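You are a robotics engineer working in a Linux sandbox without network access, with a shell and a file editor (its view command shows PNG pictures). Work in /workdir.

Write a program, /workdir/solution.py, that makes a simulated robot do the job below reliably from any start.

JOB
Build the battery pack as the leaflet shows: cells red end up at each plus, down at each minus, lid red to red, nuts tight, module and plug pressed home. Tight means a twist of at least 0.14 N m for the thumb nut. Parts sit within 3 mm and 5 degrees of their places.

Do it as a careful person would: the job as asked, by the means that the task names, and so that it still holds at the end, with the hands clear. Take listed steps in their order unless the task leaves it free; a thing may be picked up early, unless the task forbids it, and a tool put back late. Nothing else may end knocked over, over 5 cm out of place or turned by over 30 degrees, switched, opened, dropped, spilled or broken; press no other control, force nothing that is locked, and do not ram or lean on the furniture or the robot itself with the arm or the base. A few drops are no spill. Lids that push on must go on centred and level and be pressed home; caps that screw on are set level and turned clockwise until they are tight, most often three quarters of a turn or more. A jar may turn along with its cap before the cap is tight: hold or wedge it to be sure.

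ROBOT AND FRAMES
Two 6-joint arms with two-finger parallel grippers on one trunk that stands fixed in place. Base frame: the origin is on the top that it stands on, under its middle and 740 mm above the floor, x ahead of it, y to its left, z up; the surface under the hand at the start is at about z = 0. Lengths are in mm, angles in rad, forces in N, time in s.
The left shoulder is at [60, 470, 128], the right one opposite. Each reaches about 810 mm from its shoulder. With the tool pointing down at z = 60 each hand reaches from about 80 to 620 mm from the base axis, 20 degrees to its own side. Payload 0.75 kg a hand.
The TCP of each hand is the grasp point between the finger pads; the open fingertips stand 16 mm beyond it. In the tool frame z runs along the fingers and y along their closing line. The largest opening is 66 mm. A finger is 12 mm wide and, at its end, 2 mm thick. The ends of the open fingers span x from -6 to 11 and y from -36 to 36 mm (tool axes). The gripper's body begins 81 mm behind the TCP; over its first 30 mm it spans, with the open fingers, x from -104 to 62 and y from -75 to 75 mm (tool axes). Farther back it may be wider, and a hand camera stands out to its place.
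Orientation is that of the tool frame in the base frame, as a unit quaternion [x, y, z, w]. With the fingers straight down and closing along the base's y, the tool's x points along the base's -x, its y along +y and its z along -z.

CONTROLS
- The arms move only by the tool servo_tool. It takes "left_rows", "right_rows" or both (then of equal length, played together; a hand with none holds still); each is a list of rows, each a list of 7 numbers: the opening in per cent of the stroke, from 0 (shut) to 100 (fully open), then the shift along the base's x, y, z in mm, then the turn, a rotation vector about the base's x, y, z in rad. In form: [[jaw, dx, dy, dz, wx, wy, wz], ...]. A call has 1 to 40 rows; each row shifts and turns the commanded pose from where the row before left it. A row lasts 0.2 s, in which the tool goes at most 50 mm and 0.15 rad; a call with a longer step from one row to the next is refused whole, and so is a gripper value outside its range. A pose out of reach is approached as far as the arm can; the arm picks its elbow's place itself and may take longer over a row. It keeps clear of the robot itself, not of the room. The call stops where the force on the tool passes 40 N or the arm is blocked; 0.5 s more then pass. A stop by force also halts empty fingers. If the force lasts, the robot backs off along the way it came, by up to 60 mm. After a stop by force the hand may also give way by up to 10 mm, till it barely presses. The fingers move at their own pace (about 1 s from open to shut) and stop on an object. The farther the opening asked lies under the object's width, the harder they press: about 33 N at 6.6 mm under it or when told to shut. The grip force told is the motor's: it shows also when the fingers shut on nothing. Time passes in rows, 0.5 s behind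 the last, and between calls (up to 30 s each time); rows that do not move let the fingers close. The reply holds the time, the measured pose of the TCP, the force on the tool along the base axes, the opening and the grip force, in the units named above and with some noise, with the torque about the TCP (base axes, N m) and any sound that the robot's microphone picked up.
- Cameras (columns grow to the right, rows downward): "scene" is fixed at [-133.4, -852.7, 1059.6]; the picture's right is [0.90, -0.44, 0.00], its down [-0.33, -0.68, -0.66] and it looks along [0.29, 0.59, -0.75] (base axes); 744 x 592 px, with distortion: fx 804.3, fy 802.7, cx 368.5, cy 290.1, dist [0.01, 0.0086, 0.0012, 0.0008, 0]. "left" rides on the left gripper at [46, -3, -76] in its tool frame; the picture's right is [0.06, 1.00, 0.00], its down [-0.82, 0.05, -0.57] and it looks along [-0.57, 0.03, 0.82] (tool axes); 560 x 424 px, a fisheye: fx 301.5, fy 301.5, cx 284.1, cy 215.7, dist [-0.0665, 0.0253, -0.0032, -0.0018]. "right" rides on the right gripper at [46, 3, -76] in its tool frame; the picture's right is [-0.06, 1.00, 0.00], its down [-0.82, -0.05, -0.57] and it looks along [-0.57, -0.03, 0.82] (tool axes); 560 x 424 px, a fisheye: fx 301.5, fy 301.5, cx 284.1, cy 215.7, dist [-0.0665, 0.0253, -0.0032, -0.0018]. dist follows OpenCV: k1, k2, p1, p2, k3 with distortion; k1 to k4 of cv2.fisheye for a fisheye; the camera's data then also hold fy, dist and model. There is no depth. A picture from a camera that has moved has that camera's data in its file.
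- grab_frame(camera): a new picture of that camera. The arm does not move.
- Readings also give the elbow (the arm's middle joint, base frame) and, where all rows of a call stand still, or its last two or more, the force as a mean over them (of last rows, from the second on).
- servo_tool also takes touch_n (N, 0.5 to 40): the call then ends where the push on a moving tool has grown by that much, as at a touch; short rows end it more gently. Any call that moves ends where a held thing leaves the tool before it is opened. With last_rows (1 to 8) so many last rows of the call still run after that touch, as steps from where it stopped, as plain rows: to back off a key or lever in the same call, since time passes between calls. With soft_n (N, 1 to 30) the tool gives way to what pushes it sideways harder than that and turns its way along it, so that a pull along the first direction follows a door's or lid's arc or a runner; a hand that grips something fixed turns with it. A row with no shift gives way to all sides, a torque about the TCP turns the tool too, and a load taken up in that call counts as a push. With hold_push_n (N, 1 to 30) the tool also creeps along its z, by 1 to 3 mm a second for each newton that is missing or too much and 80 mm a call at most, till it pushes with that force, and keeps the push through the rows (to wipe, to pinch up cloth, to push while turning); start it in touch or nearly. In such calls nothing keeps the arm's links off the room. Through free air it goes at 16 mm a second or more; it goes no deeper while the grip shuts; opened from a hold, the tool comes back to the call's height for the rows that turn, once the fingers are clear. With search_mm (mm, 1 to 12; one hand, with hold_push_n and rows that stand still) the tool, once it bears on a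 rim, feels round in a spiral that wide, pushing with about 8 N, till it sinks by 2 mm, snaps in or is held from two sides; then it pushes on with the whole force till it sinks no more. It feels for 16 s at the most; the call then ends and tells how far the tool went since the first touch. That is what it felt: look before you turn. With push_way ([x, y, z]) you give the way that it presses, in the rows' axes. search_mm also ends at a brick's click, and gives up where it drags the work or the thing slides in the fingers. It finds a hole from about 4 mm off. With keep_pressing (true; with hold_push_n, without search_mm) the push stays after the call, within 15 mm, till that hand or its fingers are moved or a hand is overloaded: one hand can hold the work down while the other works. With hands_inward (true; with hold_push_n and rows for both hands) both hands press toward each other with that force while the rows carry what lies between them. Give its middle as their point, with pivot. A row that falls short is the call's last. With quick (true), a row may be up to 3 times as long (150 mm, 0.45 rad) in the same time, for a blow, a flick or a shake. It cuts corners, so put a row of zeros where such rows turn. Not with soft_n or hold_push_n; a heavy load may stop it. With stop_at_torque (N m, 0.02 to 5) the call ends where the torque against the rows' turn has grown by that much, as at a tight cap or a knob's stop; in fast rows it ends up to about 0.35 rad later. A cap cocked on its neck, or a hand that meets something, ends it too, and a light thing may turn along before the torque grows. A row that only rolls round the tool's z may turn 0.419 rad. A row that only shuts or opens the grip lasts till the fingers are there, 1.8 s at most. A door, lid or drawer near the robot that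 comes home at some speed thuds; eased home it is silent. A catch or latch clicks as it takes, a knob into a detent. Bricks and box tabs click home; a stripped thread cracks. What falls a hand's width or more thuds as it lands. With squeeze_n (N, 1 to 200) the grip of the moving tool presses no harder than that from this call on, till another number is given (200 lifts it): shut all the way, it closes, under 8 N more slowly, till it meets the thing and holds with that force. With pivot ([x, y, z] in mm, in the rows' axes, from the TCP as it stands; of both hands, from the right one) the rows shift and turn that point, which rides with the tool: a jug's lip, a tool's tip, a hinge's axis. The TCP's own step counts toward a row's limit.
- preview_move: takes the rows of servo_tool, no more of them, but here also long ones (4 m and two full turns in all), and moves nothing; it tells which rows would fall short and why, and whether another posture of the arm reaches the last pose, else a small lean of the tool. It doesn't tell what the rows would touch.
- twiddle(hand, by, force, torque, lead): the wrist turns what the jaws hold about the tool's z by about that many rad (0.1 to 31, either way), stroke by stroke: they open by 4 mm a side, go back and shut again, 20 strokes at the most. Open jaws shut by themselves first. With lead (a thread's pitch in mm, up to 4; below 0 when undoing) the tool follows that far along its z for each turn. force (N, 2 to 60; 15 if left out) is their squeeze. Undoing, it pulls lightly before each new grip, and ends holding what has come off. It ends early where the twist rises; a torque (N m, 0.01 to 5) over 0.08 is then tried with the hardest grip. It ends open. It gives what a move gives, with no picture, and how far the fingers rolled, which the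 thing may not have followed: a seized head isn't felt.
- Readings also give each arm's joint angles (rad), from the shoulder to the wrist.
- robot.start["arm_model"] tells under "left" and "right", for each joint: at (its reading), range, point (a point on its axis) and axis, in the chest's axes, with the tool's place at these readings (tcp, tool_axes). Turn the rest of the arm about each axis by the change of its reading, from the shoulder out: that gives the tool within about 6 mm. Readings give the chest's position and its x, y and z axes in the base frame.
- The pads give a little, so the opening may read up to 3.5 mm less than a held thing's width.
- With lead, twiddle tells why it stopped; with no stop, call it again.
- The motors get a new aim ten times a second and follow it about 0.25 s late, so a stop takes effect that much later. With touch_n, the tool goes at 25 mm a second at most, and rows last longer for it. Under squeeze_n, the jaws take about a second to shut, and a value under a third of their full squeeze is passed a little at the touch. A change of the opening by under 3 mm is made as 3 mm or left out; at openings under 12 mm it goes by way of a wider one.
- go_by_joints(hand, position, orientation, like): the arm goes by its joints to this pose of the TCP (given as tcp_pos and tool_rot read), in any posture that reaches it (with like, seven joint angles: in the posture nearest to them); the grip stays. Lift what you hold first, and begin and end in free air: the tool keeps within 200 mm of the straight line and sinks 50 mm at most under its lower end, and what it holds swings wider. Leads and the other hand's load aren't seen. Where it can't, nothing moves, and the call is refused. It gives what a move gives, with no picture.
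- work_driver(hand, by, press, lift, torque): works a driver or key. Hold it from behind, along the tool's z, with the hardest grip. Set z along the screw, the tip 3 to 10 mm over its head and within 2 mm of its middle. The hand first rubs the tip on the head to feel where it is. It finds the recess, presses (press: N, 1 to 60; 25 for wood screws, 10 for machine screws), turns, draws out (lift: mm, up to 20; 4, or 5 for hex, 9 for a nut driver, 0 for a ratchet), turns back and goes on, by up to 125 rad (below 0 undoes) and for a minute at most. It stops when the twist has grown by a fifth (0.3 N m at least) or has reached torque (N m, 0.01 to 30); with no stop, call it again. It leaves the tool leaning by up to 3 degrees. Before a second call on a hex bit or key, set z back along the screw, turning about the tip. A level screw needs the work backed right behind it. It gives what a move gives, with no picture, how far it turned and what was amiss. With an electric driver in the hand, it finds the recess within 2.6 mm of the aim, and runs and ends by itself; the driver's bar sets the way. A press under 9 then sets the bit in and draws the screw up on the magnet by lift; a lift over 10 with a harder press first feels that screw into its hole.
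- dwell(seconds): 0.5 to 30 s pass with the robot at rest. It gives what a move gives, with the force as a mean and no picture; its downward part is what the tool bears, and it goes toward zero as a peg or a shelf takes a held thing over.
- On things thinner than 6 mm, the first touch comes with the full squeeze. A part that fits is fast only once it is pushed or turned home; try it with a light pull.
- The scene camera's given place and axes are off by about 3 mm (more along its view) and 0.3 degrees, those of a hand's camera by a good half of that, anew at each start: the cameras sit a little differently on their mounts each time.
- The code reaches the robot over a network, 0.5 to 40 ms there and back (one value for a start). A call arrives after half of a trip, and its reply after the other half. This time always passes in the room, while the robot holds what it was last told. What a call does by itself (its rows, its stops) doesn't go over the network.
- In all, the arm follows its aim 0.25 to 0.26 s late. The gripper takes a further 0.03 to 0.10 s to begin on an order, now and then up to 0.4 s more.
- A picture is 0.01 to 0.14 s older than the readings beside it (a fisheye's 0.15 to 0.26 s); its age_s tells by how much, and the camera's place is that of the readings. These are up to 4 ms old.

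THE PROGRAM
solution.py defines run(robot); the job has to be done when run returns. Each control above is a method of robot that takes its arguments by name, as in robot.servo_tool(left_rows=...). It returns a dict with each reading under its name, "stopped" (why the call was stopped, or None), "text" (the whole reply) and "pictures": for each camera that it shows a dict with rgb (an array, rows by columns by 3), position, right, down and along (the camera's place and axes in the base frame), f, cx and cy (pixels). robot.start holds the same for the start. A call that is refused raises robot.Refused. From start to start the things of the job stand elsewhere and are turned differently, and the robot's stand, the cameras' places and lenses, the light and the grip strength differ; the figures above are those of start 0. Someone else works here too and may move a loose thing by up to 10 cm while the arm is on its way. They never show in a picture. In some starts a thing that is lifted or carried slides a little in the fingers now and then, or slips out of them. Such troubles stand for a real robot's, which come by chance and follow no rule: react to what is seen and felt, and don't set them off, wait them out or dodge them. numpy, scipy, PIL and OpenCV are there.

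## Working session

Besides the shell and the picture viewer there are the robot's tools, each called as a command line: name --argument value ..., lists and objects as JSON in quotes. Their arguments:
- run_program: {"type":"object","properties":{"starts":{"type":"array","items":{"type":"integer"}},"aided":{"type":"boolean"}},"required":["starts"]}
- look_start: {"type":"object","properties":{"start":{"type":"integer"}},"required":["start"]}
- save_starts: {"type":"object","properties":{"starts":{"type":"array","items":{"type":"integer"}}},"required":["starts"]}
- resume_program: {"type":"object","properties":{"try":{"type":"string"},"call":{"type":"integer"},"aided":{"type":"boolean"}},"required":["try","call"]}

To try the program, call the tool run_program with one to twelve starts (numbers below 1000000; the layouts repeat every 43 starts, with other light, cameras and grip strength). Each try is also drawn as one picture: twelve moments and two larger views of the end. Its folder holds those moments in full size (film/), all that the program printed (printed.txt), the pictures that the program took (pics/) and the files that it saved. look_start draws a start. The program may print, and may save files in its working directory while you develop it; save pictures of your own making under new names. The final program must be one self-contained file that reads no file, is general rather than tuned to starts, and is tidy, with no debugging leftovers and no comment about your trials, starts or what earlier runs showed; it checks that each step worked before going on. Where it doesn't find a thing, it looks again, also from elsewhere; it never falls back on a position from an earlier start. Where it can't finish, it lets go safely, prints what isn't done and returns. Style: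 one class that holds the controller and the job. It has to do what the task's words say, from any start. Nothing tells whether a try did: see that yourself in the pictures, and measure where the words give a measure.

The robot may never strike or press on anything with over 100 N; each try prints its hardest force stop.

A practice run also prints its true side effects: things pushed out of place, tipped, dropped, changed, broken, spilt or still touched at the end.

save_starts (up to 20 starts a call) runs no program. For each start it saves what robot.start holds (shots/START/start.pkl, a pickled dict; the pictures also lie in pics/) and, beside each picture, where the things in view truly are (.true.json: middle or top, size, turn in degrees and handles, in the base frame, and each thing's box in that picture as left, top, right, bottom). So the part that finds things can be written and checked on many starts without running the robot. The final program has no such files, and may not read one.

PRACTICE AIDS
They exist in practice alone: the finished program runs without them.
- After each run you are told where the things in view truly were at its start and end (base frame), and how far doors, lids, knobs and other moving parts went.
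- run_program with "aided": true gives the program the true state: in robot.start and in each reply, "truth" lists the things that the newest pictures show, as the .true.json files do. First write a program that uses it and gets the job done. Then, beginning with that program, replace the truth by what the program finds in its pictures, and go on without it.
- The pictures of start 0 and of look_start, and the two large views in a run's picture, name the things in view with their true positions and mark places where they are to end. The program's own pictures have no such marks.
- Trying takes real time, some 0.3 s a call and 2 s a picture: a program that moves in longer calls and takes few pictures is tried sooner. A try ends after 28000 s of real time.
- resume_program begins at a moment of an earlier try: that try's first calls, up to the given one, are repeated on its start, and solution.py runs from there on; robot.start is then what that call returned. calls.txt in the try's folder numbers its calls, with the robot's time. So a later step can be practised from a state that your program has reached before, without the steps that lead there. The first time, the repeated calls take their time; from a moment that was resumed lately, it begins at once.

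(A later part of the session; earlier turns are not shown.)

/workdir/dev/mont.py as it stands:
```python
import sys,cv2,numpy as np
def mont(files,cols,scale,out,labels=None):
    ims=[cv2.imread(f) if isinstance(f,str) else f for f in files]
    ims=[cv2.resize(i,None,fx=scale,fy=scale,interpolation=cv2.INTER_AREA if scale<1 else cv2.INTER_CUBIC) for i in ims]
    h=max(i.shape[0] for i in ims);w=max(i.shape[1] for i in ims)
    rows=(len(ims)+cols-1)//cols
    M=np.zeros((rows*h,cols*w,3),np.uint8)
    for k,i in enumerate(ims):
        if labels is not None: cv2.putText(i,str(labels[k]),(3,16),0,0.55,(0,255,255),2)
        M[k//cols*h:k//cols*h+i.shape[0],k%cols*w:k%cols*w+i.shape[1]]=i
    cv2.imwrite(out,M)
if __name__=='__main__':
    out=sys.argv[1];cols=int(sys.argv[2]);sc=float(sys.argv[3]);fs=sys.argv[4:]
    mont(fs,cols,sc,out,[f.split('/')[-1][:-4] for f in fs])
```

View /workdir/dev/m1.png

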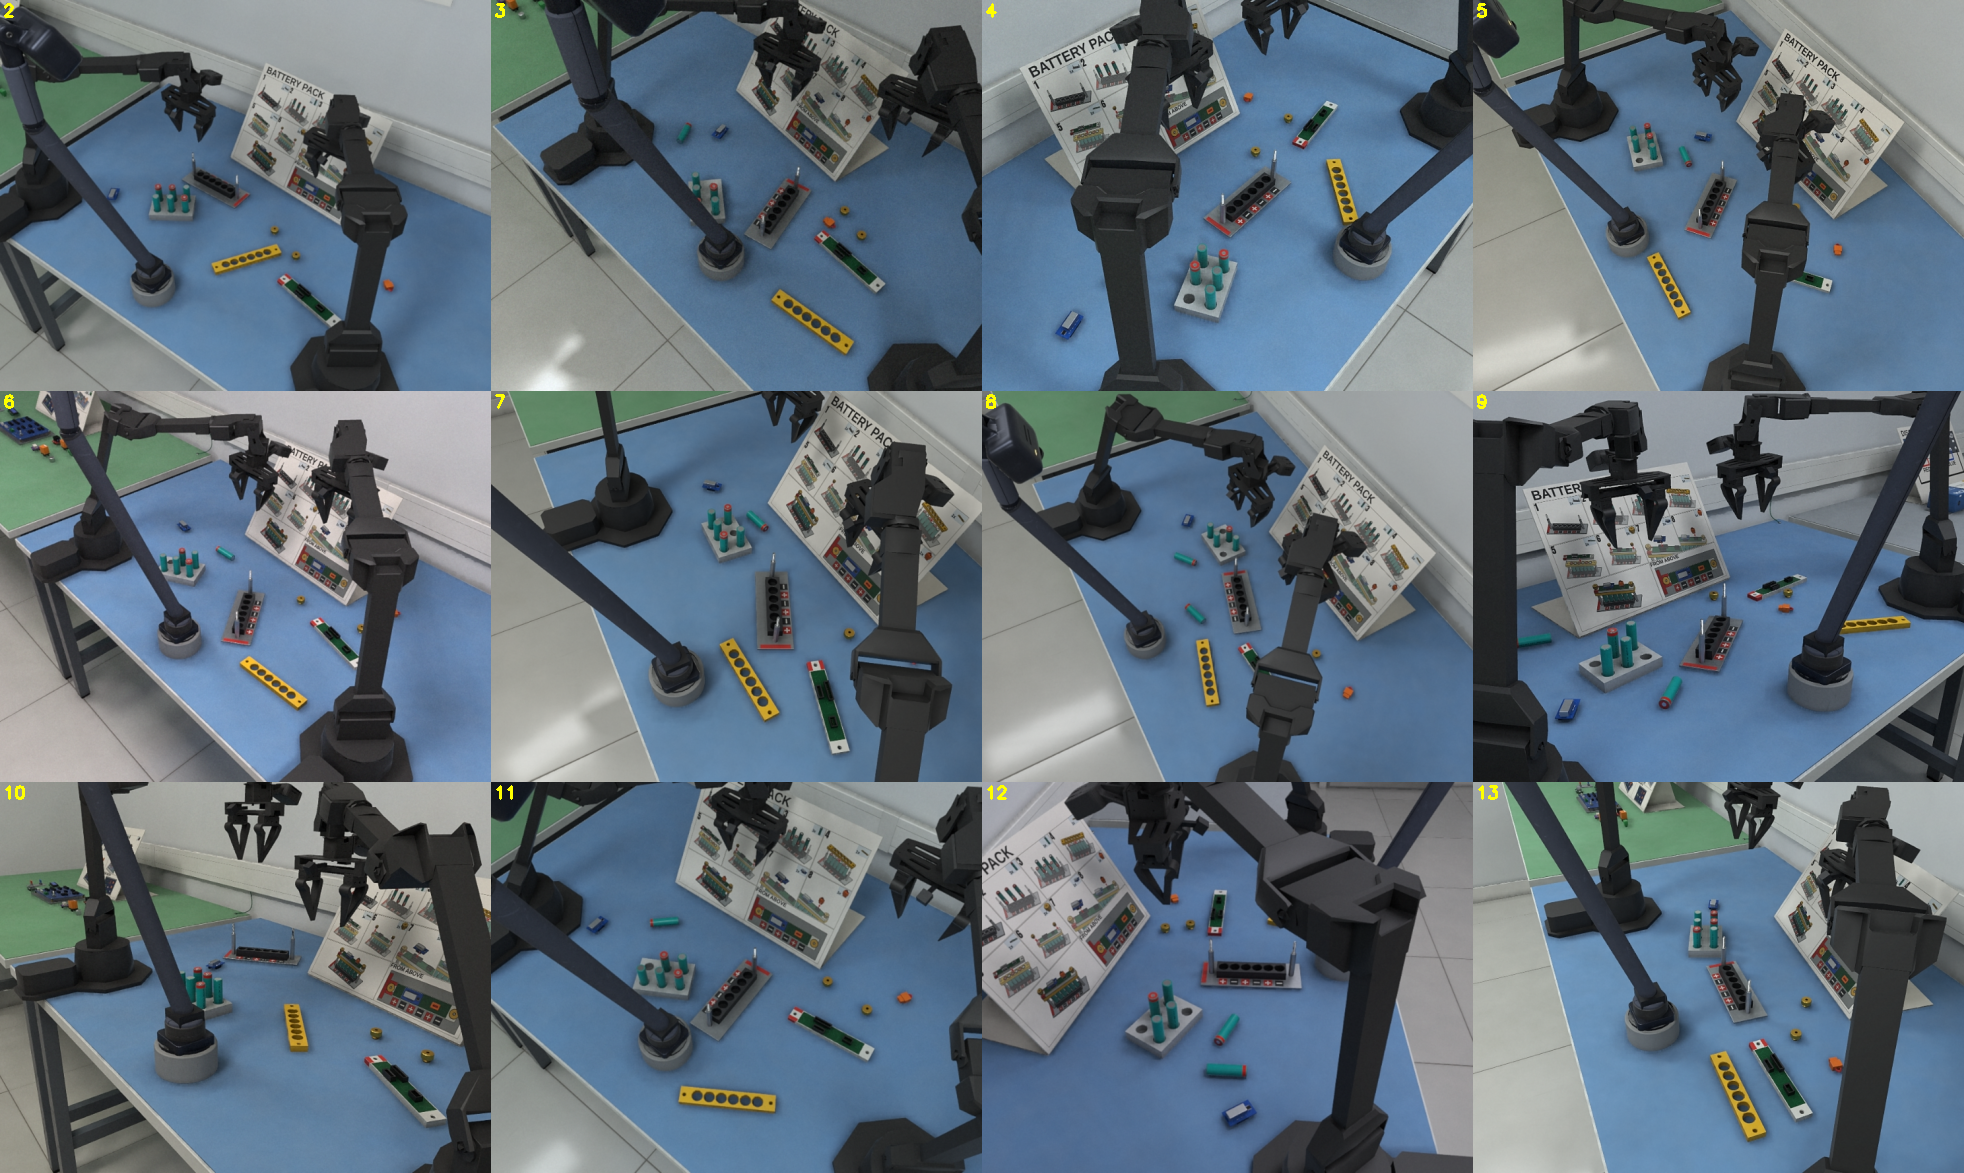

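```bash
cd /workdir; pip list 2>/dev/null | head -50; which gcc g++ cc; python3 - <<'E'
import pickle,numpy as np
from scipy.spatial.transform import Rotation as R
np.set_printoptions(precision=2,suppress=True,linewidth=150)
for s in (0,1,5):
  d=pickle.load(open(f'shots/{s}/start.pkl','rb'))
  for h in ('left','right'):
    m=d['arm_model'][h]
    P=np.array(m['point']);A=np.array(m['axis']);tcp=np.array(m['tcp']);T=np.array(m['tool_axes']).T
    for j in range(7):
        if j==2: continue
        r=R.from_rotvec(-A[j]/np.linalg.norm(A[j])*m['at'][j]).as_matrix()
        P[j+1:]=(P[j+1:]-P[j])@r.T+P[j];A[j+1:]=A[j+1:]@r.T;tcp=r@(tcp-P[j])+P[j];T=r@T
    print(s,h,d['chest position']);print(np.c_[P,A]);print(tcp);print(T)
E
```

```text
0 left [-0.1, 0.1, 128.1]
[[ 60.   470.   -48.     0.     0.    -1.  ]
 [ 60.   470.     0.     0.     1.     0.  ]
 [ 60.   470.     0.     0.     0.     0.  ]
 [119.51 470.   299.97   0.     1.    -0.  ]
 [119.5  470.02 500.01   0.    -0.    -1.  ]
 [119.53 469.99 599.99  -0.     1.    -0.  ]
 [119.47 470.03 704.72   0.     0.    -1.  ]]
[119.43 470.   799.64]
[[ 1.  0. -0.]
 [-0.  1. -0.]
 [ 0.  0.  1.]]
0 right [-0.1, 0.1, 128.1]
[[  60.   -470.    -48.      0.      0.      1.  ]
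 [  60.   -470.      0.     -0.      1.      0.  ]
 [  60.   -470.      0.      0.      0.      0.  ]
 [ 119.55 -469.99  300.01   -0.      1.      0.  ]
 [ 119.52 -470.01  500.07    0.     -0.      1.  ]
 [ 119.5  -469.98  600.06   -0.      1.      0.  ]
 [ 119.56 -469.97  704.88    0.     -0.      1.  ]]
[ 119.46 -470.01  799.9 ]
[[ 1. -0. -0.]
 [ 0.  1. -0.]
 [ 0. -0.  1.]]
1 left [-0.1, -0.1, 128.1]
[[ 60.   470.   -48.     0.     0.    -1.  ]
 [ 60.   470.     0.     0.     1.     0.  ]
 [ 60.   470.     0.     0.     0.     0.  ]
 [119.45 469.99 300.02   0.     1.    -0.  ]
 [119.51 469.98 500.04   0.     0.    -1.  ]
 [119.49 470.   600.03  -0.     1.    -0.  ]
 [119.46 469.96 704.76   0.    -0.    -1.  ]]
[119.31 469.93 799.78]
[[ 1.  0. -0.]
 [-0.  1.  0.]
 [ 0. -0.  1.]]
1 right [-0.1, -0.1, 128.1]
[[  60.   -470.    -48.      0.      0.      1.  ]
 [  60.   -470.      0.      0.      1.      0.  ]
 [  60.   -470.      0.      0.      0.      0.  ]
 [ 119.54 -470.04  300.06    0.      1.     -0.  ]
 [ 119.59 -470.05  500.11    0.      0.      1.  ]
 [ 119.59 -469.97  600.06   -0.      1.      0.  ]
 [ 119.55 -469.98  704.78    0.     -0.      1.  ]]
[ 119.48 -470.03  799.8 ]
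[[ 1. -0. -0.]
 [ 0.  1. -0.]
 [ 0.  0.  1.]]
5 left [-0.2, -0.1, 128.0]
[[ 60.   470.   -48.     0.     0.    -1.  ]
 [ 60.   470.     0.    -0.     1.     0.  ]
 [ 60.   470.     0.     0.     0.     0.  ]
 [119.6  469.99 300.06  -0.     1.    -0.  ]
 [119.66 470.06 499.99  -0.     0.    -1.  ]
 [119.59 470.02 599.97   0.     1.    -0.  ]
 [119.56 469.95 704.69  -0.    -0.    -1.  ]]
[119.45 470.04 799.72]
[[ 1.  0. -0.]
 [-0.  1.  0.]
 [ 0. -0.  1.]]
5 right [-0.2, -0.1, 128.0]
[[  60.   -470.    -48.      0.      0.      1.  ]
 [  60.   -470.      0.     -0.      1.      0.  ]
 [  60.   -470.      0.      0.      0.      0.  ]
 [ 119.54 -469.93  300.01   -0.      1.     -0.  ]
 [ 119.56 -470.01  500.01    0.     -0.      1.  ]
 [ 119.57 -470.01  599.98   -0.      1.      0.  ]
 [ 119.53 -470.    704.7    -0.     -0.      1.  ]]
[ 119.46 -470.02  799.72]
[[ 1. -0. -0.]
 [ 0.  1. -0.]
 [ 0.  0.  1.]]which: no gcc in (/usr/local/sbin:/usr/local/bin:/usr/sbin:/usr/bin:/sbin:/bin)
which: no g++ in (/usr/local/sbin:/usr/local/bin:/usr/sbin:/usr/bin:/sbin:/bin)
which: no cc in (/usr/local/sbin:/usr/local/bin:/usr/sbin:/usr/bin:/sbin:/bin)
```

```bash
cd /workdir; cat > dev/base.py <<'E'
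import numpy as np, pickle, time
from scipy.spatial.transform import Rotation as Rot
def rv(v): return Rot.from_rotvec(v).as_matrix()
def Rz(a): return rv([0,0,a])
def Ry(a): return rv([0,a,0])
DOWN=np.diag([-1.,1,-1])
def tool(yaw,tilt=0): return Rz(np.radians(yaw))@Ry(-np.radians(tilt))@DOWN
CAM={'left':np.array([46,-3,-76.]),'right':np.array([46,3,-76.])}
class X:
    def __init__(s,robot):
        s.r=robot; s.last=robot.start; s.log=[]; s.jaw={'left':100,'right':100}
    def pose(s,h):
        return np.array(s.last[h+'_tcp_pos'],float),Rot.from_quat(s.last[h+'_tool_rot']).as_matrix()
    def call(s,name,**k):
        t=time.time()
        r=getattr(s.r,name)(**k)
        if 'left_tcp_pos' in r: s.last=r
        s.dt=time.time()-t
        return r
    def move(s,h,p,R=None,jaw=None,step=30,hold=0,**k):
        p0,R0=s.pose(h)
        if R is None:R=R0
        if jaw is not None: s.jaw[h]=jaw
        d=np.array(p)-p0; w=Rot.from_matrix(R@R0.T).as_rotvec()
        n=int(max(1,np.ceil(np.linalg.norm(d)/step),np.ceil(np.linalg.norm(w)/0.12)))
        rows=[[s.jaw[h],*(d/n),*(w/n)]]*n+[[s.jaw[h],0,0,0,0,0,0]]*hold
        r=s.call('servo_tool',**{h+'_rows':rows},**k)
        p1,R1=s.pose(h)
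        print(h,'move',np.round(p,1),'err',np.round(p1-p,1),np.round(np.degrees(Rot.from_matrix(R1@R.T).as_rotvec()),2),r['stopped'],'F',r[h+'_force'],'dt %.1f'%s.dt,list(r.get('pictures',{})))
        return r
    def snap(s,cam,tag=''):
        r=s.call('grab_frame',camera=cam)
        s.log.append(dict(tag=tag,cam=cam,reply=dict(r),last={k:v for k,v in s.last.items() if k!='pictures'}))
        return r
    def save(s):
        pickle.dump(s.log,open('log.pkl','wb'))
E
cat > dev/e1.py <<'E'
def run(robot):
    x=X(robot)
    r=x.move('left',[250,250,260],tool(-40,0)); print(r['text']); print(r.keys())
    r=x.move('right',[380,-130,230],tool(6,25))
    x.call('dwell',seconds=0.5)
    r=x.snap('right'); print(r['text'],r.keys(),x.dt)
    for y in (-190,-90,10):
        for z in (230,130):
            x.move('right',[440 if z>200 else 400,y,z],tool(6,25),hold=2)
            x.snap('right')
    x.move('right',[300,-200,250],tool(30,0),hold=2)
    x.snap('right');x.snap('scene')
    x.save()
E
cat dev/base.py dev/e1.py > solution.py
```

```text
(no output)
```

run_program --starts '[0]' --aided true

```text
start 0: the program ran to its end; ended at 19 s after 19 calls; force stops 0; side effects: none; picture: runs/005_start0/film.png
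truly, at the start (base frame, mm): cell cradle middle [189.0, -118.0, 45.0], turned -142.0 degrees; teal cell middle [322.0, 80.0, 38.0], turned -102.0 degrees; teal cell middle [291.0, 126.0, 38.0], turned -52.0 degrees; teal cell middle [275.0, 51.0, 38.0], turned -2.0 degrees; teal cell middle [283.0, 88.0, 38.0], turned 48.0 degrees; teal cell middle [416.0, 187.0, 9.0], turned 7.0 degrees; teal cell middle [314.0, 43.0, 38.0], turned 148.0 degrees; yellow cell spacer middle [152.0, -316.0, 6.0], turned 172.0 degrees; contact lid middle [302.0, -353.0, 10.0], turned -79.0 degrees; thumb nut middle [352.0, -140.0, 8.0], turned -102.0 degrees; thumb nut middle [327.0, -214.0, 8.0], turned 97.0 degrees; blue protection module middle [121.0, 251.0, 9.0], turned -33.0 degrees; orange link plug middle [393.0, -369.0, 6.0], turned -44.0 degrees; cell stand middle [303.0, 84.0, 10.0], turned -102.0 degrees; battery pack leaflet middle [558.0, -91.0, 133.0], turned -84.0 degrees
truly, at the end (base frame, mm): cell cradle middle [189.0, -118.0, 45.0], turned -142.0 degrees; teal cell middle [322.0, 80.0, 38.0], turned -102.0 degrees; teal cell middle [291.0, 126.0, 38.0], turned -52.0 degrees; teal cell middle [275.0, 51.0, 38.0], turned -2.0 degrees; teal cell middle [283.0, 88.0, 38.0], turned 48.0 degrees; teal cell middle [416.0, 187.0, 9.0], turned 7.0 degrees; teal cell middle [314.0, 43.0, 38.0], turned 148.0 degrees; yellow cell spacer middle [152.0, -316.0, 6.0], turned 172.0 degrees; contact lid middle [302.0, -353.0, 10.0], turned -79.0 degrees; thumb nut middle [352.0, -140.0, 8.0], turned -102.0 degrees; thumb nut middle [327.0, -214.0, 8.0], turned 97.0 degrees; blue protection module middle [121.0, 251.0, 9.0], turned -33.0 degrees; orange link plug middle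 [393.0, -369.0, 6.0], turned -44.0 degrees; cell stand middle [303.0, 84.0, 10.0], turned -102.0 degrees; battery pack leaflet middle [558.0, -91.0, 133.0], turned -84.0 degrees
left move [250 250 260] err [ 1.6 -2.8  7.3] [-0.8   1.15  0.01] None F [1.3, -2.4, 0.3] dt 0.5 []
clock: 2.4
left_tcp_pos: [251.6, 247.2, 267.3]
left_tool_rot: [0.342, 0.94, -0.01, -0.007]
left_force: [1.3, -2.4, 0.3]
left_torque: [-0.01, -0.06, 0.06]
left_grip_width: 66.1
left_finger_force: 0.1
left_joint angles: [0.845, -0.208, 0.0, 1.669, 0.024, 1.686, 0.148]
left_elbow: [58.0, 473.1, 434.0]
right_tcp_pos: [310.6, -280.6, 272.3]
right_tool_rot: [0.003, 1.0, -0.006, -0.006]
right_force: [0.4, 0.9, -0.6]
right_torque: [-0.01, 0.02, -0.03]
right_grip_width: 66.1
right_finger_force: 0.1
right_joint angles: [0.649, -0.129, 0.0, 1.571, -0.002, 1.719, 0.653]
right_elbow: [76.2, -458.0, 433.0]
left joints allow a turn about the tool's z of: [3.142, -2.793]
chest position: [-0.1, 0.1, 128.1]
chest axes: [[1.0, 0.0, 0.0], [0.0, 1.0, 0.0], [0.0, 0.0, 1.0]]
dict_keys(['stopped', 'text', 'clock', 'left_tcp_pos', 'left_tool_rot', 'left_force', 'left_torque', 'left_grip_width', 'left_finger_force', 'left_joint angles', 'left_elbow', 'right_tcp_pos', 'right_tool_rot', 'right_force', 'right_torque', 'right_grip_width', 'right_finger_force', 'right_joint angles', 'right_elbow', "left joints allow a turn about the tool's z of", 'chest position', 'chest axes', 'truth', 'pictures'])
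right move [ 380 -130  230] err [-1.3 -3.6 -3.8] [-0.7   0.68  0.19] None F [-2.6, -3.2, -2.1] dt 0.5 []
taken dict_keys(['stopped', 'text', 'taken', 'truth', 'pictures']) 1.2465388774871826
right move [ 440 -190  230] err [ 0.7  3.8 -4.3] [0.06 0.24 0.01] None F [1.5, 1.9, 0.9] dt 0.4 []
right move [ 400 -190  130] err [ 0.2 -3.5  0.7] [-0.26  0.   -0.07] None F [2.5, 3.4, 0.0] dt 0.4 []
right move [440 -90 230] err [-0.1 -0.3  1.4] [ 0.18 -0.56 -0.33] None F [-4.2, -4.7, -2.4] dt 0.5 []
right move [400 -90 130] err [ 0.5 -0.1 -6.7] [-0.67  0.45  0.08] None F [4.4, 4.1, 0.9] dt 0.4 []
right move [440  10 230] err [ -4.9 -13.5  -9.5] [ 0.41 -0.43  0.19] None F [-1.6, -4.0, -1.5] dt 0.5 []
right move [400  10 130] err [ -1.2  -0.3 -12.2] [-0.66  0.34  0.08] None F [2.3, 4.2, 0.3] dt 0.4 []
right move [ 300 -200  250] err [ 1.5  3.8 14.4] [ 0.91  0.6  -0.82] None F [1.8, 2.4, 0.6] dt 0.7 []
```

```bash
cd /workdir; ls -R runs/005_start0; cat runs/005_start0/calls.txt | cut -c1-200; python3 - <<'E'
import sys,glob,cv2;sys.path.insert(0,'dev')
from mont import mont
fs=sorted(glob.glob('runs/005_start0/pics/*right.png'))[1:]
mont([cv2.rotate(cv2.imread(f),cv2.ROTATE_180) for f in fs[:6]],3,1.15,'dev/m1.png',[f[-13:-4] for f in fs])
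E
```

```text
runs/005_start0:
calls.txt
film
film.png
log.pkl
pics
printed.txt
solution.py

runs/005_start0/film:
00_0s.png
01_0s.png
02_5s.png
03_5s.png
04_11s.png
05_11s.png
06_16s.png
07_16s.png
08_19s.png
09_19s.png
10_19s.png
11_19s.png

runs/005_start0/pics:
000_left.json
000_left.png
000_right.json
000_right.png
000_scene.json
000_scene.png
005_right.json
005_right.png
007_right.json
007_right.png
009_right.json
009_right.png
012_right.json
012_right.png
014_right.json
014_right.png
016_right.json
016_right.png
019_right.json
019_right.png
021_right.json
021_right.png
022_scene.json
022_scene.png
1 2.4 s servo_tool
2 4.1 s servo_tool
3 5.2 s dwell
4 5.2 s grab_frame
5 6.8 s servo_tool
6 6.8 s grab_frame
7 8.5 s servo_tool
8 8.6 s grab_frame
9 10.5 s servo_tool
10 10.6 s grab_frame
11 12.3 s servo_tool
12 12.4 s grab_frame
13 14.3 s servo_tool
14 14.3 s grab_frame
15 16.1 s servo_tool
16 16.2 s grab_frame
17 18.9 s servo_tool
18 19.0 s grab_frame
19 19.0 s grab_frame
```

View /workdir/dev/m1.png

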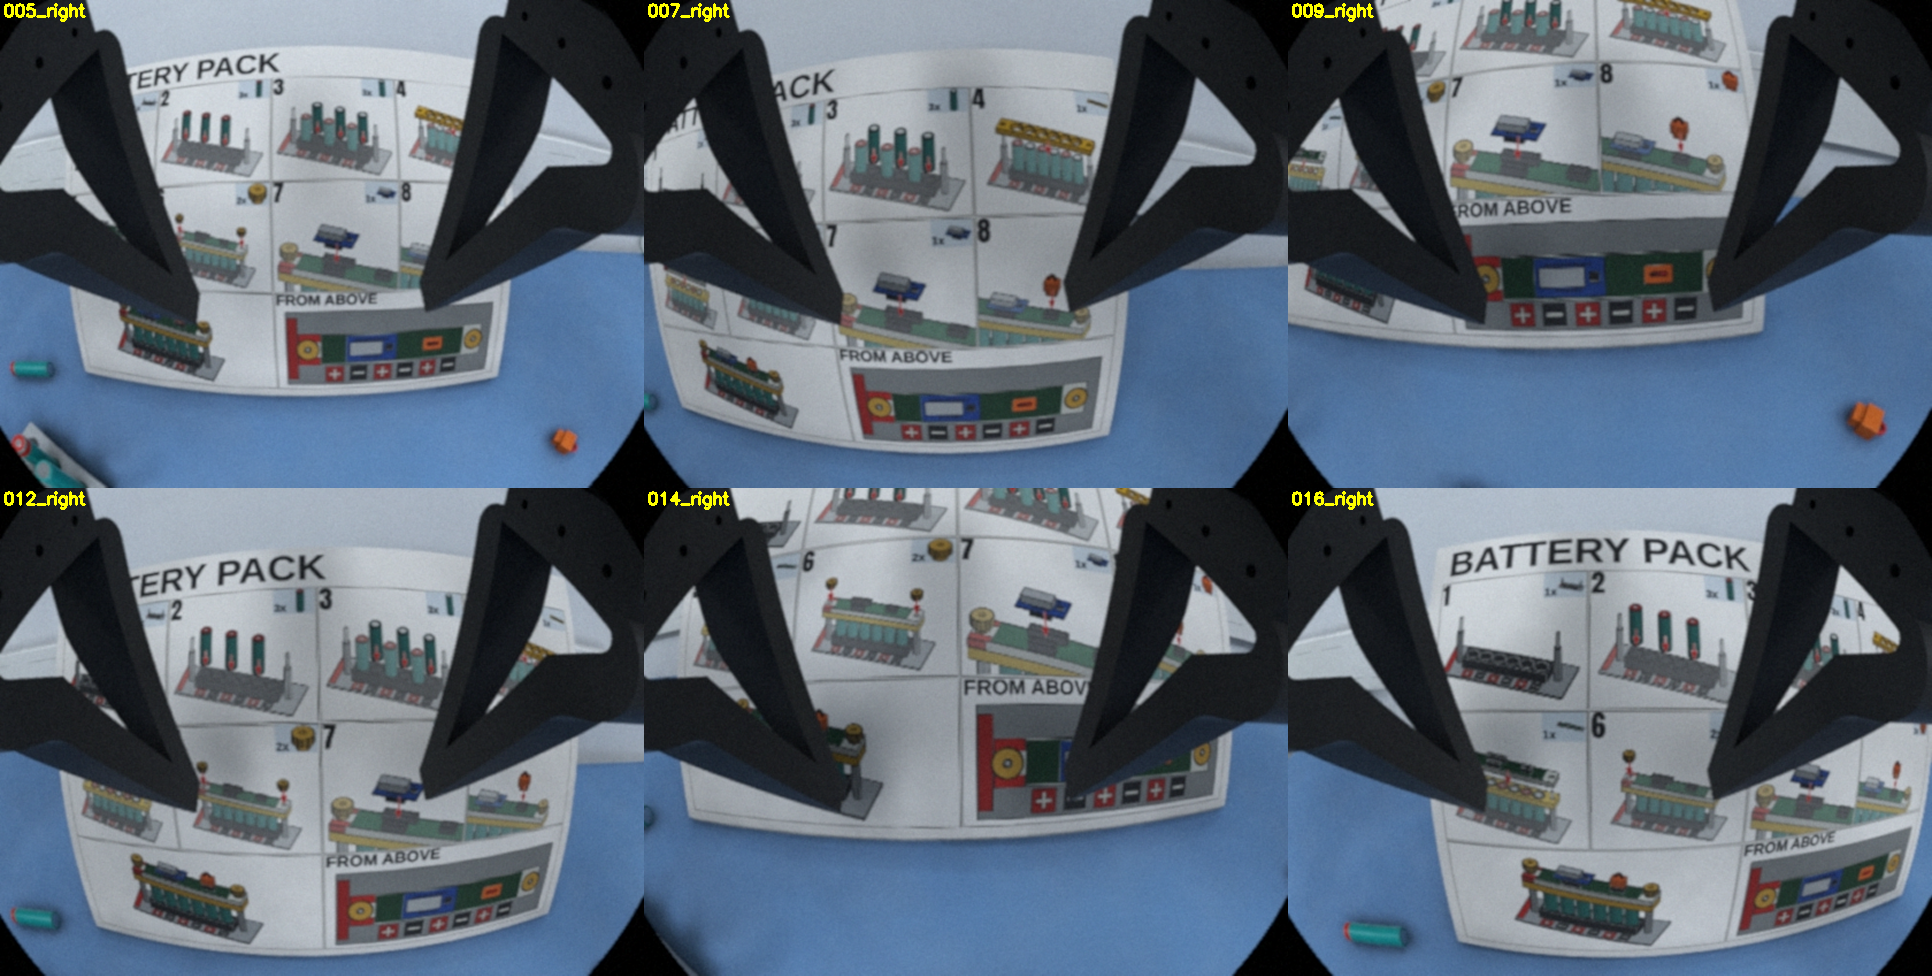

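```bash
cd /workdir; cat >> dev/base.py <<'E'
    def look(s,h,pt,yaw,tilt,at=(0,0,50),tag='',snap=True):
        R=tool(yaw,tilt); p=np.array(pt)-R@np.array(at,float)
        s.move(h,p,R,hold=1)
        if snap: return s.snap(h,tag)
    def up(s,h,z=200):
        p,R=s.pose(h); s.move(h,[p[0],p[1],z])
E
cat > dev/e2.py <<'E'
def run(robot):
    x=X(robot)
    x.move('left',[250,300,260],tool(-40,0))
    x.move('right',[380,-130,230],tool(6,25))
    x.move('right',[440,-195,130],tool(6,30),hold=1); x.snap('right','leaf')
    x.move('right',[470,-195,150],tool(6,30),hold=1); x.snap('right','leaf')
    x.move('right',[460,-150,140],tool(6,30),hold=1); x.snap('right','leaf')
    x.move('right',[430,-170,90],tool(6,30),hold=1); x.snap('right','leaf')
    x.move('right',[380,-300,150],tool(6,0))
    for yaw,tilt in ((-44,0),(-44,-25),(46,0),(136,0),(136,-25),(46,20),(-44,25),(-134,0)):
        x.look('right',[393,-369,6],yaw,tilt,at=(0,0,45),tag='plug')
    x.up('right',100)
    for yaw,tilt in ((11,0),(11,-25),(-79,-10),(11,25),(101,-10),(101,20)):
        x.look('right',[302,-353,10],yaw,tilt,at=(0,0,55),tag='lid')
    for yaw,tilt in ((40,0),(40,-25),(40,25)):
        x.look('right',[327,-214,8],yaw,tilt,at=(0,0,45),tag='nut')
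    x.up('right',100)
    for yaw,tilt in ((82,0),(82,-25),(82,25)):
        x.look('right',[152,-316,8],yaw,tilt,at=(0,0,55),tag='spacer')
    x.up('right',160)
    for yaw,tilt in ((128,0),(128,-25),(128,20),(38,0),(38,-25),(-52,0),(-52,-25),(-52,20)):
        x.look('right',[189,-118,20],yaw,tilt,at=(0,0,110 if yaw==38 else 90),tag='cradle')
    x.up('right',200)
    x.move('right',[300,-300,250],tool(30,0))
    for yaw,tilt in ((-33,0),(-33,-25),(-123,0),(-123,25),(-213,0),(-33,25),(57,0)):
        x.look('left',[121,251,9],yaw,tilt,at=(0,0,45),tag='module')
    x.up('left',150)
    for yaw,tilt in ((-12,0),(-12,-25),(-102,0)):
        x.look('left',[303,84,60],yaw,tilt,at=(0,0,60),tag='stand')
    x.up('left',150)
    for yaw,tilt in ((7,0),(-83,0),(-173,0)):
        x.look('left',[416,187,9],yaw,tilt,at=(0,0,55),tag='cell')
    x.up('left',200)
    x.save()
E
cat dev/base.py dev/e2.py > solution.py
```

```text
(no output)
```

run_program --starts '[0]' --aided true

```text
start 0: the program ran to its end; ended at 141 s after 101 calls; force stops 0; side effects: none; picture: runs/006_start0/film.png
truly, at the start (base frame, mm): cell cradle middle [189.0, -118.0, 45.0], turned -142.0 degrees; teal cell middle [322.0, 80.0, 38.0], turned -102.0 degrees; teal cell middle [291.0, 126.0, 38.0], turned -52.0 degrees; teal cell middle [275.0, 51.0, 38.0], turned -2.0 degrees; teal cell middle [283.0, 88.0, 38.0], turned 48.0 degrees; teal cell middle [416.0, 187.0, 9.0], turned 7.0 degrees; teal cell middle [314.0, 43.0, 38.0], turned 148.0 degrees; yellow cell spacer middle [152.0, -316.0, 6.0], turned 172.0 degrees; contact lid middle [302.0, -353.0, 10.0], turned -79.0 degrees; thumb nut middle [352.0, -140.0, 8.0], turned -102.0 degrees; thumb nut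 middle [327.0, -214.0, 8.0], turned 97.0 degrees; blue protection module middle [121.0, 251.0, 9.0], turned -33.0 degrees; orange link plug middle [393.0, -369.0, 6.0], turned -44.0 degrees; cell stand middle [303.0, 84.0, 10.0], turned -102.0 degrees; battery pack leaflet middle [558.0, -91.0, 133.0], turned -84.0 degrees
truly, at the end (base frame, mm): cell cradle middle [189.0, -118.0, 45.0], turned -142.0 degrees; teal cell middle [322.0, 80.0, 38.0], turned -102.0 degrees; teal cell middle [291.0, 126.0, 38.0], turned -52.0 degrees; teal cell middle [275.0, 51.0, 38.0], turned -2.0 degrees; teal cell middle [283.0, 88.0, 38.0], turned 48.0 degrees; teal cell middle [416.0, 187.0, 9.0], turned 7.0 degrees; teal cell middle [314.0, 43.0, 38.0], turned 148.0 degrees; yellow cell spacer middle [152.0, -316.0, 6.0], turned 172.0 degrees; contact lid middle [302.0, -353.0, 10.0], turned -79.0 degrees; thumb nut middle [352.0, -140.0, 8.0], turned -102.0 degrees; thumb nut middle [327.0, -214.0, 8.0], turned 97.0 degrees; blue protection module middle [121.0, 251.0, 9.0], turned -33.0 degrees; orange link plug middle [393.0, -369.0, 6.0], turned -44.0 degrees; cell stand middle [303.0, 84.0, 10.0], turned -102.0 degrees; battery pack leaflet middle [558.0, -91.0, 133.0], turned -84.0 degrees
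[]
right move [ 208.  -142.3  104.6] err [-1.1  3.1 -2.6] [-0.58  0.47 -0.79] None F [2.1, 3.1, 0.2] dt 0.5 []
right move [ 189. -118.  130.] err [ 0.8 -3.   2.1] [-1.44 -1.1   0.54] None F [-0.5, -3.3, -0.7] dt 0.8 []
right move [225.6 -89.4 119.7] err [-1.4  1.2  0.3] [-0.26  0.07 -0.17] None F [-2.4, -4.2, -0.7] dt 0.4 []
right move [ 189. -118.  110.] err [ 2.7  2.1 -3. ] [-1.84 -0.38  0.15] None F [2.1, 3.1, -0.3] dt 0.8 []
right move [ 212.4 -148.   101.6] err [-2.1  1.1  2. ] [ 0.06 -0.18 -0.54] None F [1.0, 1.8, -0.8] dt 0.4 []
right move [170.  -93.7 104.6] err [ 1.2 -4.3  0. ] [-0.14  0.04  0.98] None F [0.1, -4.3, -0.1] dt 0.4 []
right move [171.2 -98.  200. ] err [ 1.1  2.9 -9.2] [-1.05  0.06 -0.49] None F [0.3, 1.1, -2.0] dt 0.3 []
right move [ 300 -300  250] err [-4.1  0.6 10.7] [-0.19  2.92 -0.68] None F [-2.2, -2.5, -1.5] dt 0.8 []
left move [121. 251.  54.] err [0.3 1.  4. ] [-0.52 -0.56  0.01] None F [0.6, -1.3, 1.2] dt 0.8 []
left move [136.9 240.6  49.8] err [-3.1  3.7 -3.4] [ 0.64 -0.08 -0.62] None F [-1.8, 1.6, 0.0] dt 0.4 []
left move [121. 251.  54.] err [ 3.8 -2.6 -0.1] [0.98 1.32 0.64] None F [1.2, -2.7, 0.1] dt 0.8 []
left move [131.4 266.9  49.8] err [-2.6 -1.1  0.8] [-0.17 -0.33 -0.59] None F [0.8, -1.7, -0.2] dt 0.4 []
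left move [121. 251.  54.] err [ 1.1  4.7 -2.2] [0.55 1.03 0.95] None F [0.0, 2.9, 0.0] dt 0.9 []
left move [105.1 261.4  49.8] err [ 2.2  0.  -0.9] [ 2.03 -0.05 -0.12] None F [1.7, 3.0, -0.6] dt 1.6 []
left move [121. 251.  54.] err [-3.1 -0.1  1. ] [ 0.79 -0.74 -0.54] None F [-1.9, 1.6, -0.2] dt 0.8 []
left move [117.9 250.9 150. ] err [ 1.3 -1.3 -4.7] [0.55 0.17 0.67] None F [0.4, 0.0, -2.2] dt 0.4 []
left move [303.  84. 120.] err [-3.8 -1.4 -0.2] [ 0.42  1.8  -0.06] None F [-2.5, 3.6, -0.5] dt 0.7 []
left move [327.8  78.7 114.4] err [ 1.8 -1.8 -0.3] [0.19 0.18 0.56] None F [-4.0, 4.4, -1.0] dt 0.4 []
left move [303.  84. 120.] err [ 3.9  0.5 -6.3] [ 0.88  2.19 -0.02] None F [3.1, -4.0, 0.4] dt 0.9 []
left move [306.9  84.5 150. ] err [-0.9  1.5 -4.8] [ 0.45  0.36 -0.01] None F [0.2, -0.2, -2.2] dt 0.2 []
left move [416. 187.  64.] err [-3.1 -4.8 14.7] [ 2.24 -0.9  -1.27] None F [0.4, -0.5, 1.1] dt 0.8 []
left move [416. 187.  64.] err [-1.1  1.5 -1.1] [0.1  0.98 0.54] None F [-1.4, 0.5, 1.0] dt 0.8 []
left move [416. 187.  64.] err [-1.2  1.6 -2.2] [0.25 1.62 0.11] None F [-2.7, 0.7, -0.5] dt 0.8 []
left move [414.8 188.6 200. ] err [  3.8  -2.4 -11. ] [ 0.52  0.84 -0.23] None F [0.6, 0.0, -1.7] dt 0.4 []
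```

```bash
cd /workdir; cat > dev/show.py <<'E'
import sys,pickle,cv2,numpy as np
sys.path.insert(0,'/workdir/dev')
from mont import mont
def load(run): 
    import glob
    return pickle.load(open(glob.glob(f'/workdir/runs/{run}*/log.pkl')[0],'rb'))
def img(e): return e['reply']['pictures'][e['cam']]['rgb'][:,:,::-1].copy()
if __name__=='__main__':
    L=load(sys.argv[1]); tags=sys.argv[2].split(',');cols=int(sys.argv[3]);sc=float(sys.argv[4])
    box=[int(v) for v in sys.argv[5].split(',')] if len(sys.argv)>5 else [0,0,9999,9999]
    I=[(i,e) for i,e in enumerate(L) if e['tag'] in tags or str(i) in tags]
    mont([cv2.rotate(np.clip(255*(img(e)[box[1]:box[3],box[0]:box[2]]/255.)**0.7,0,255).astype(np.uint8),cv2.ROTATE_180) for i,e in I],cols,sc,'/workdir/dev/m1.png',[f"{i} {e['tag']}" for i,e in I])
E
python3 dev/show.py 006 leaf 2 1.7; cp dev/m1.png dev/m2.png; python3 dev/show.py 006 plug 4 4 225,70,345,190
```

```text
(no output)
```

View /workdir/dev/m2.png

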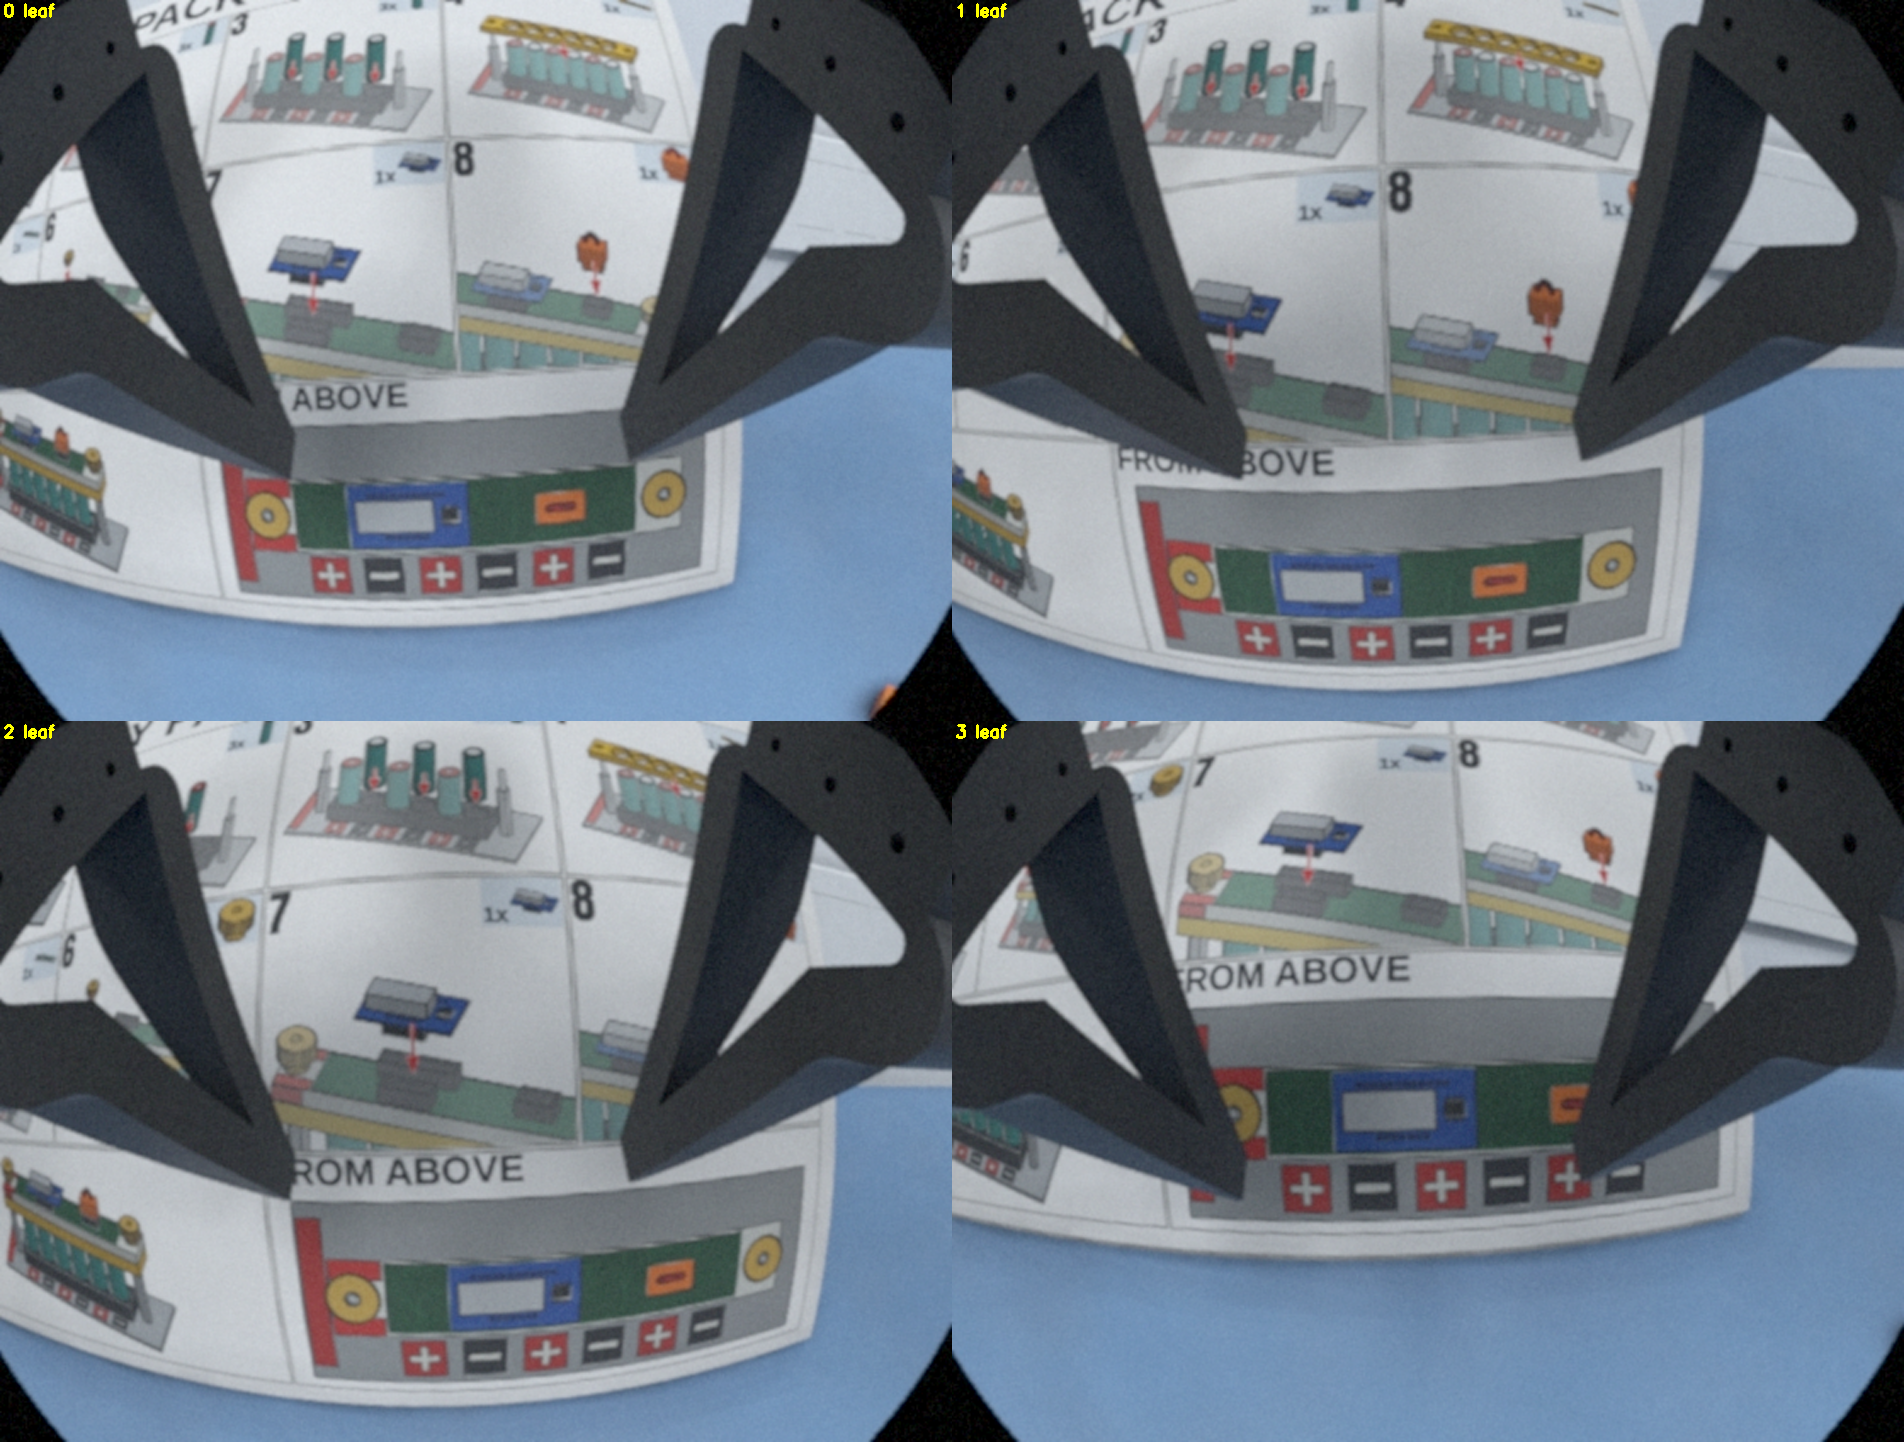

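View /workdir/dev/m1.png

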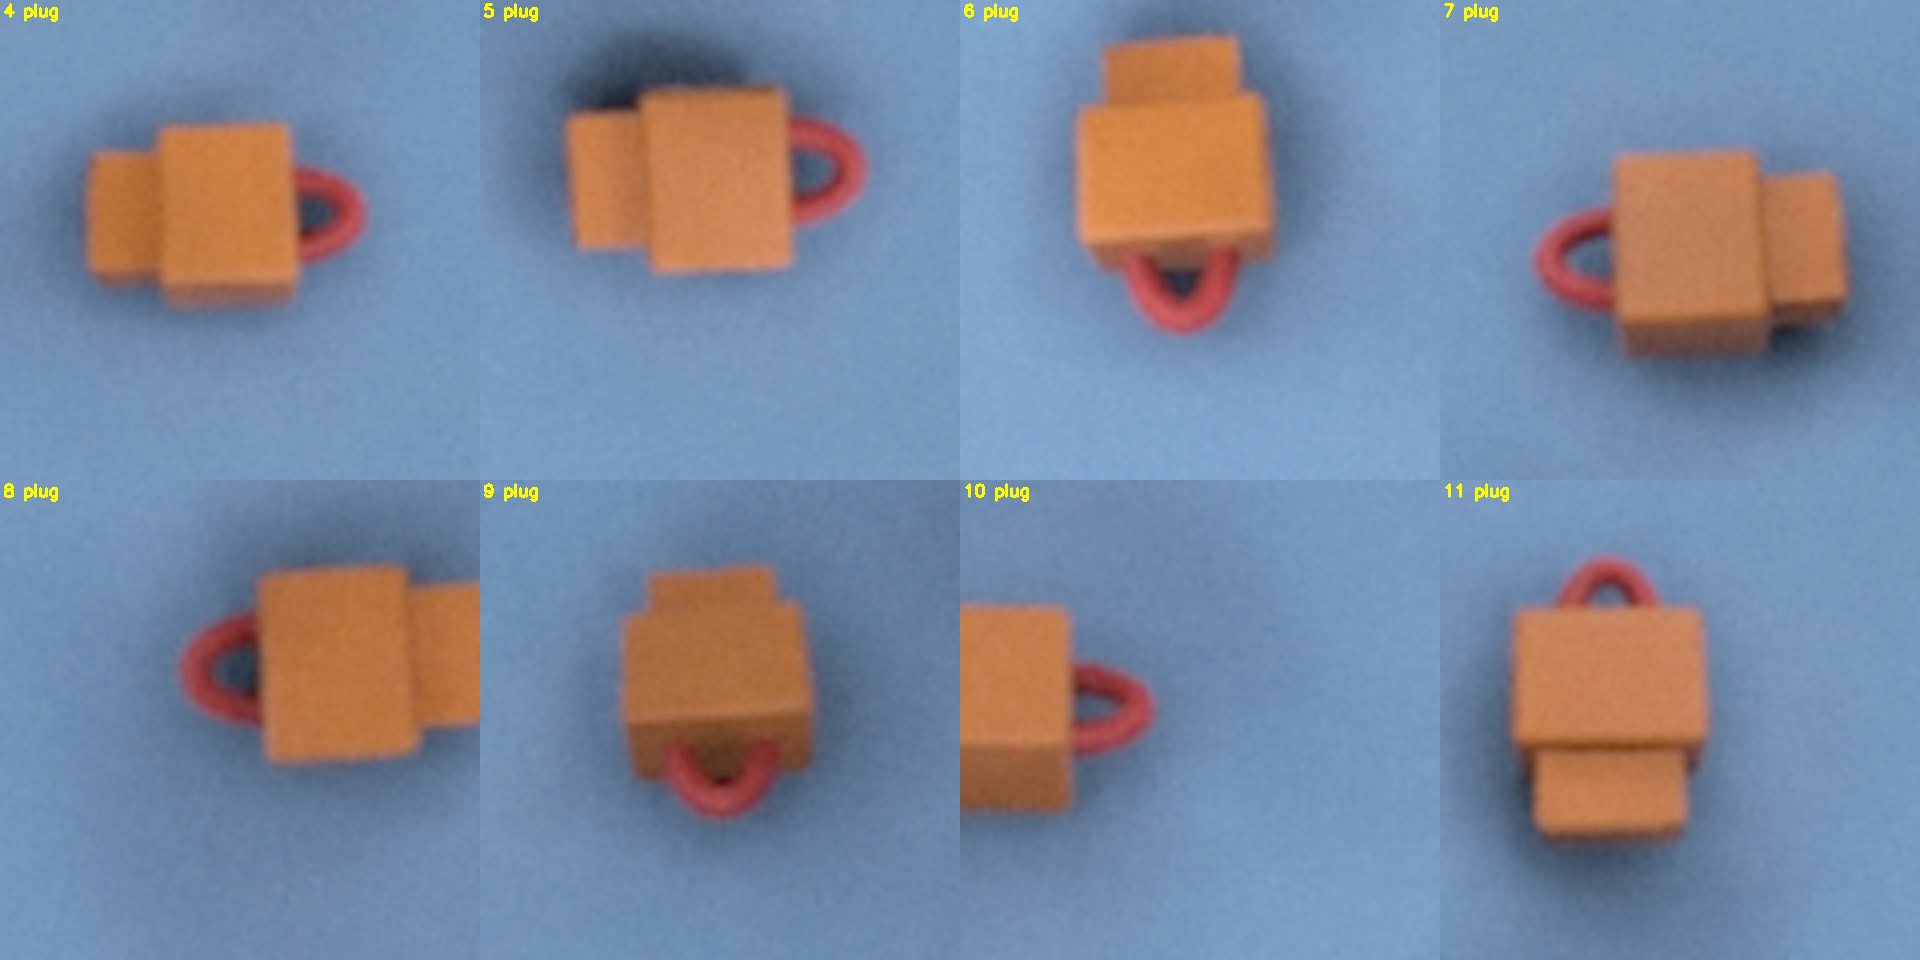

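```bash
cd /workdir; python3 dev/show.py 006 lid,spacer 3 1.3 30,0,530,300; cp dev/m1.png dev/m2.png; python3 dev/show.py 006 cradle 3 1.3 30,0,530,330;  cp dev/m1.png dev/m3.png; python3 dev/show.py 006 nut,module 4 2.4 185,40,385,240
```

```text
(no output)
```

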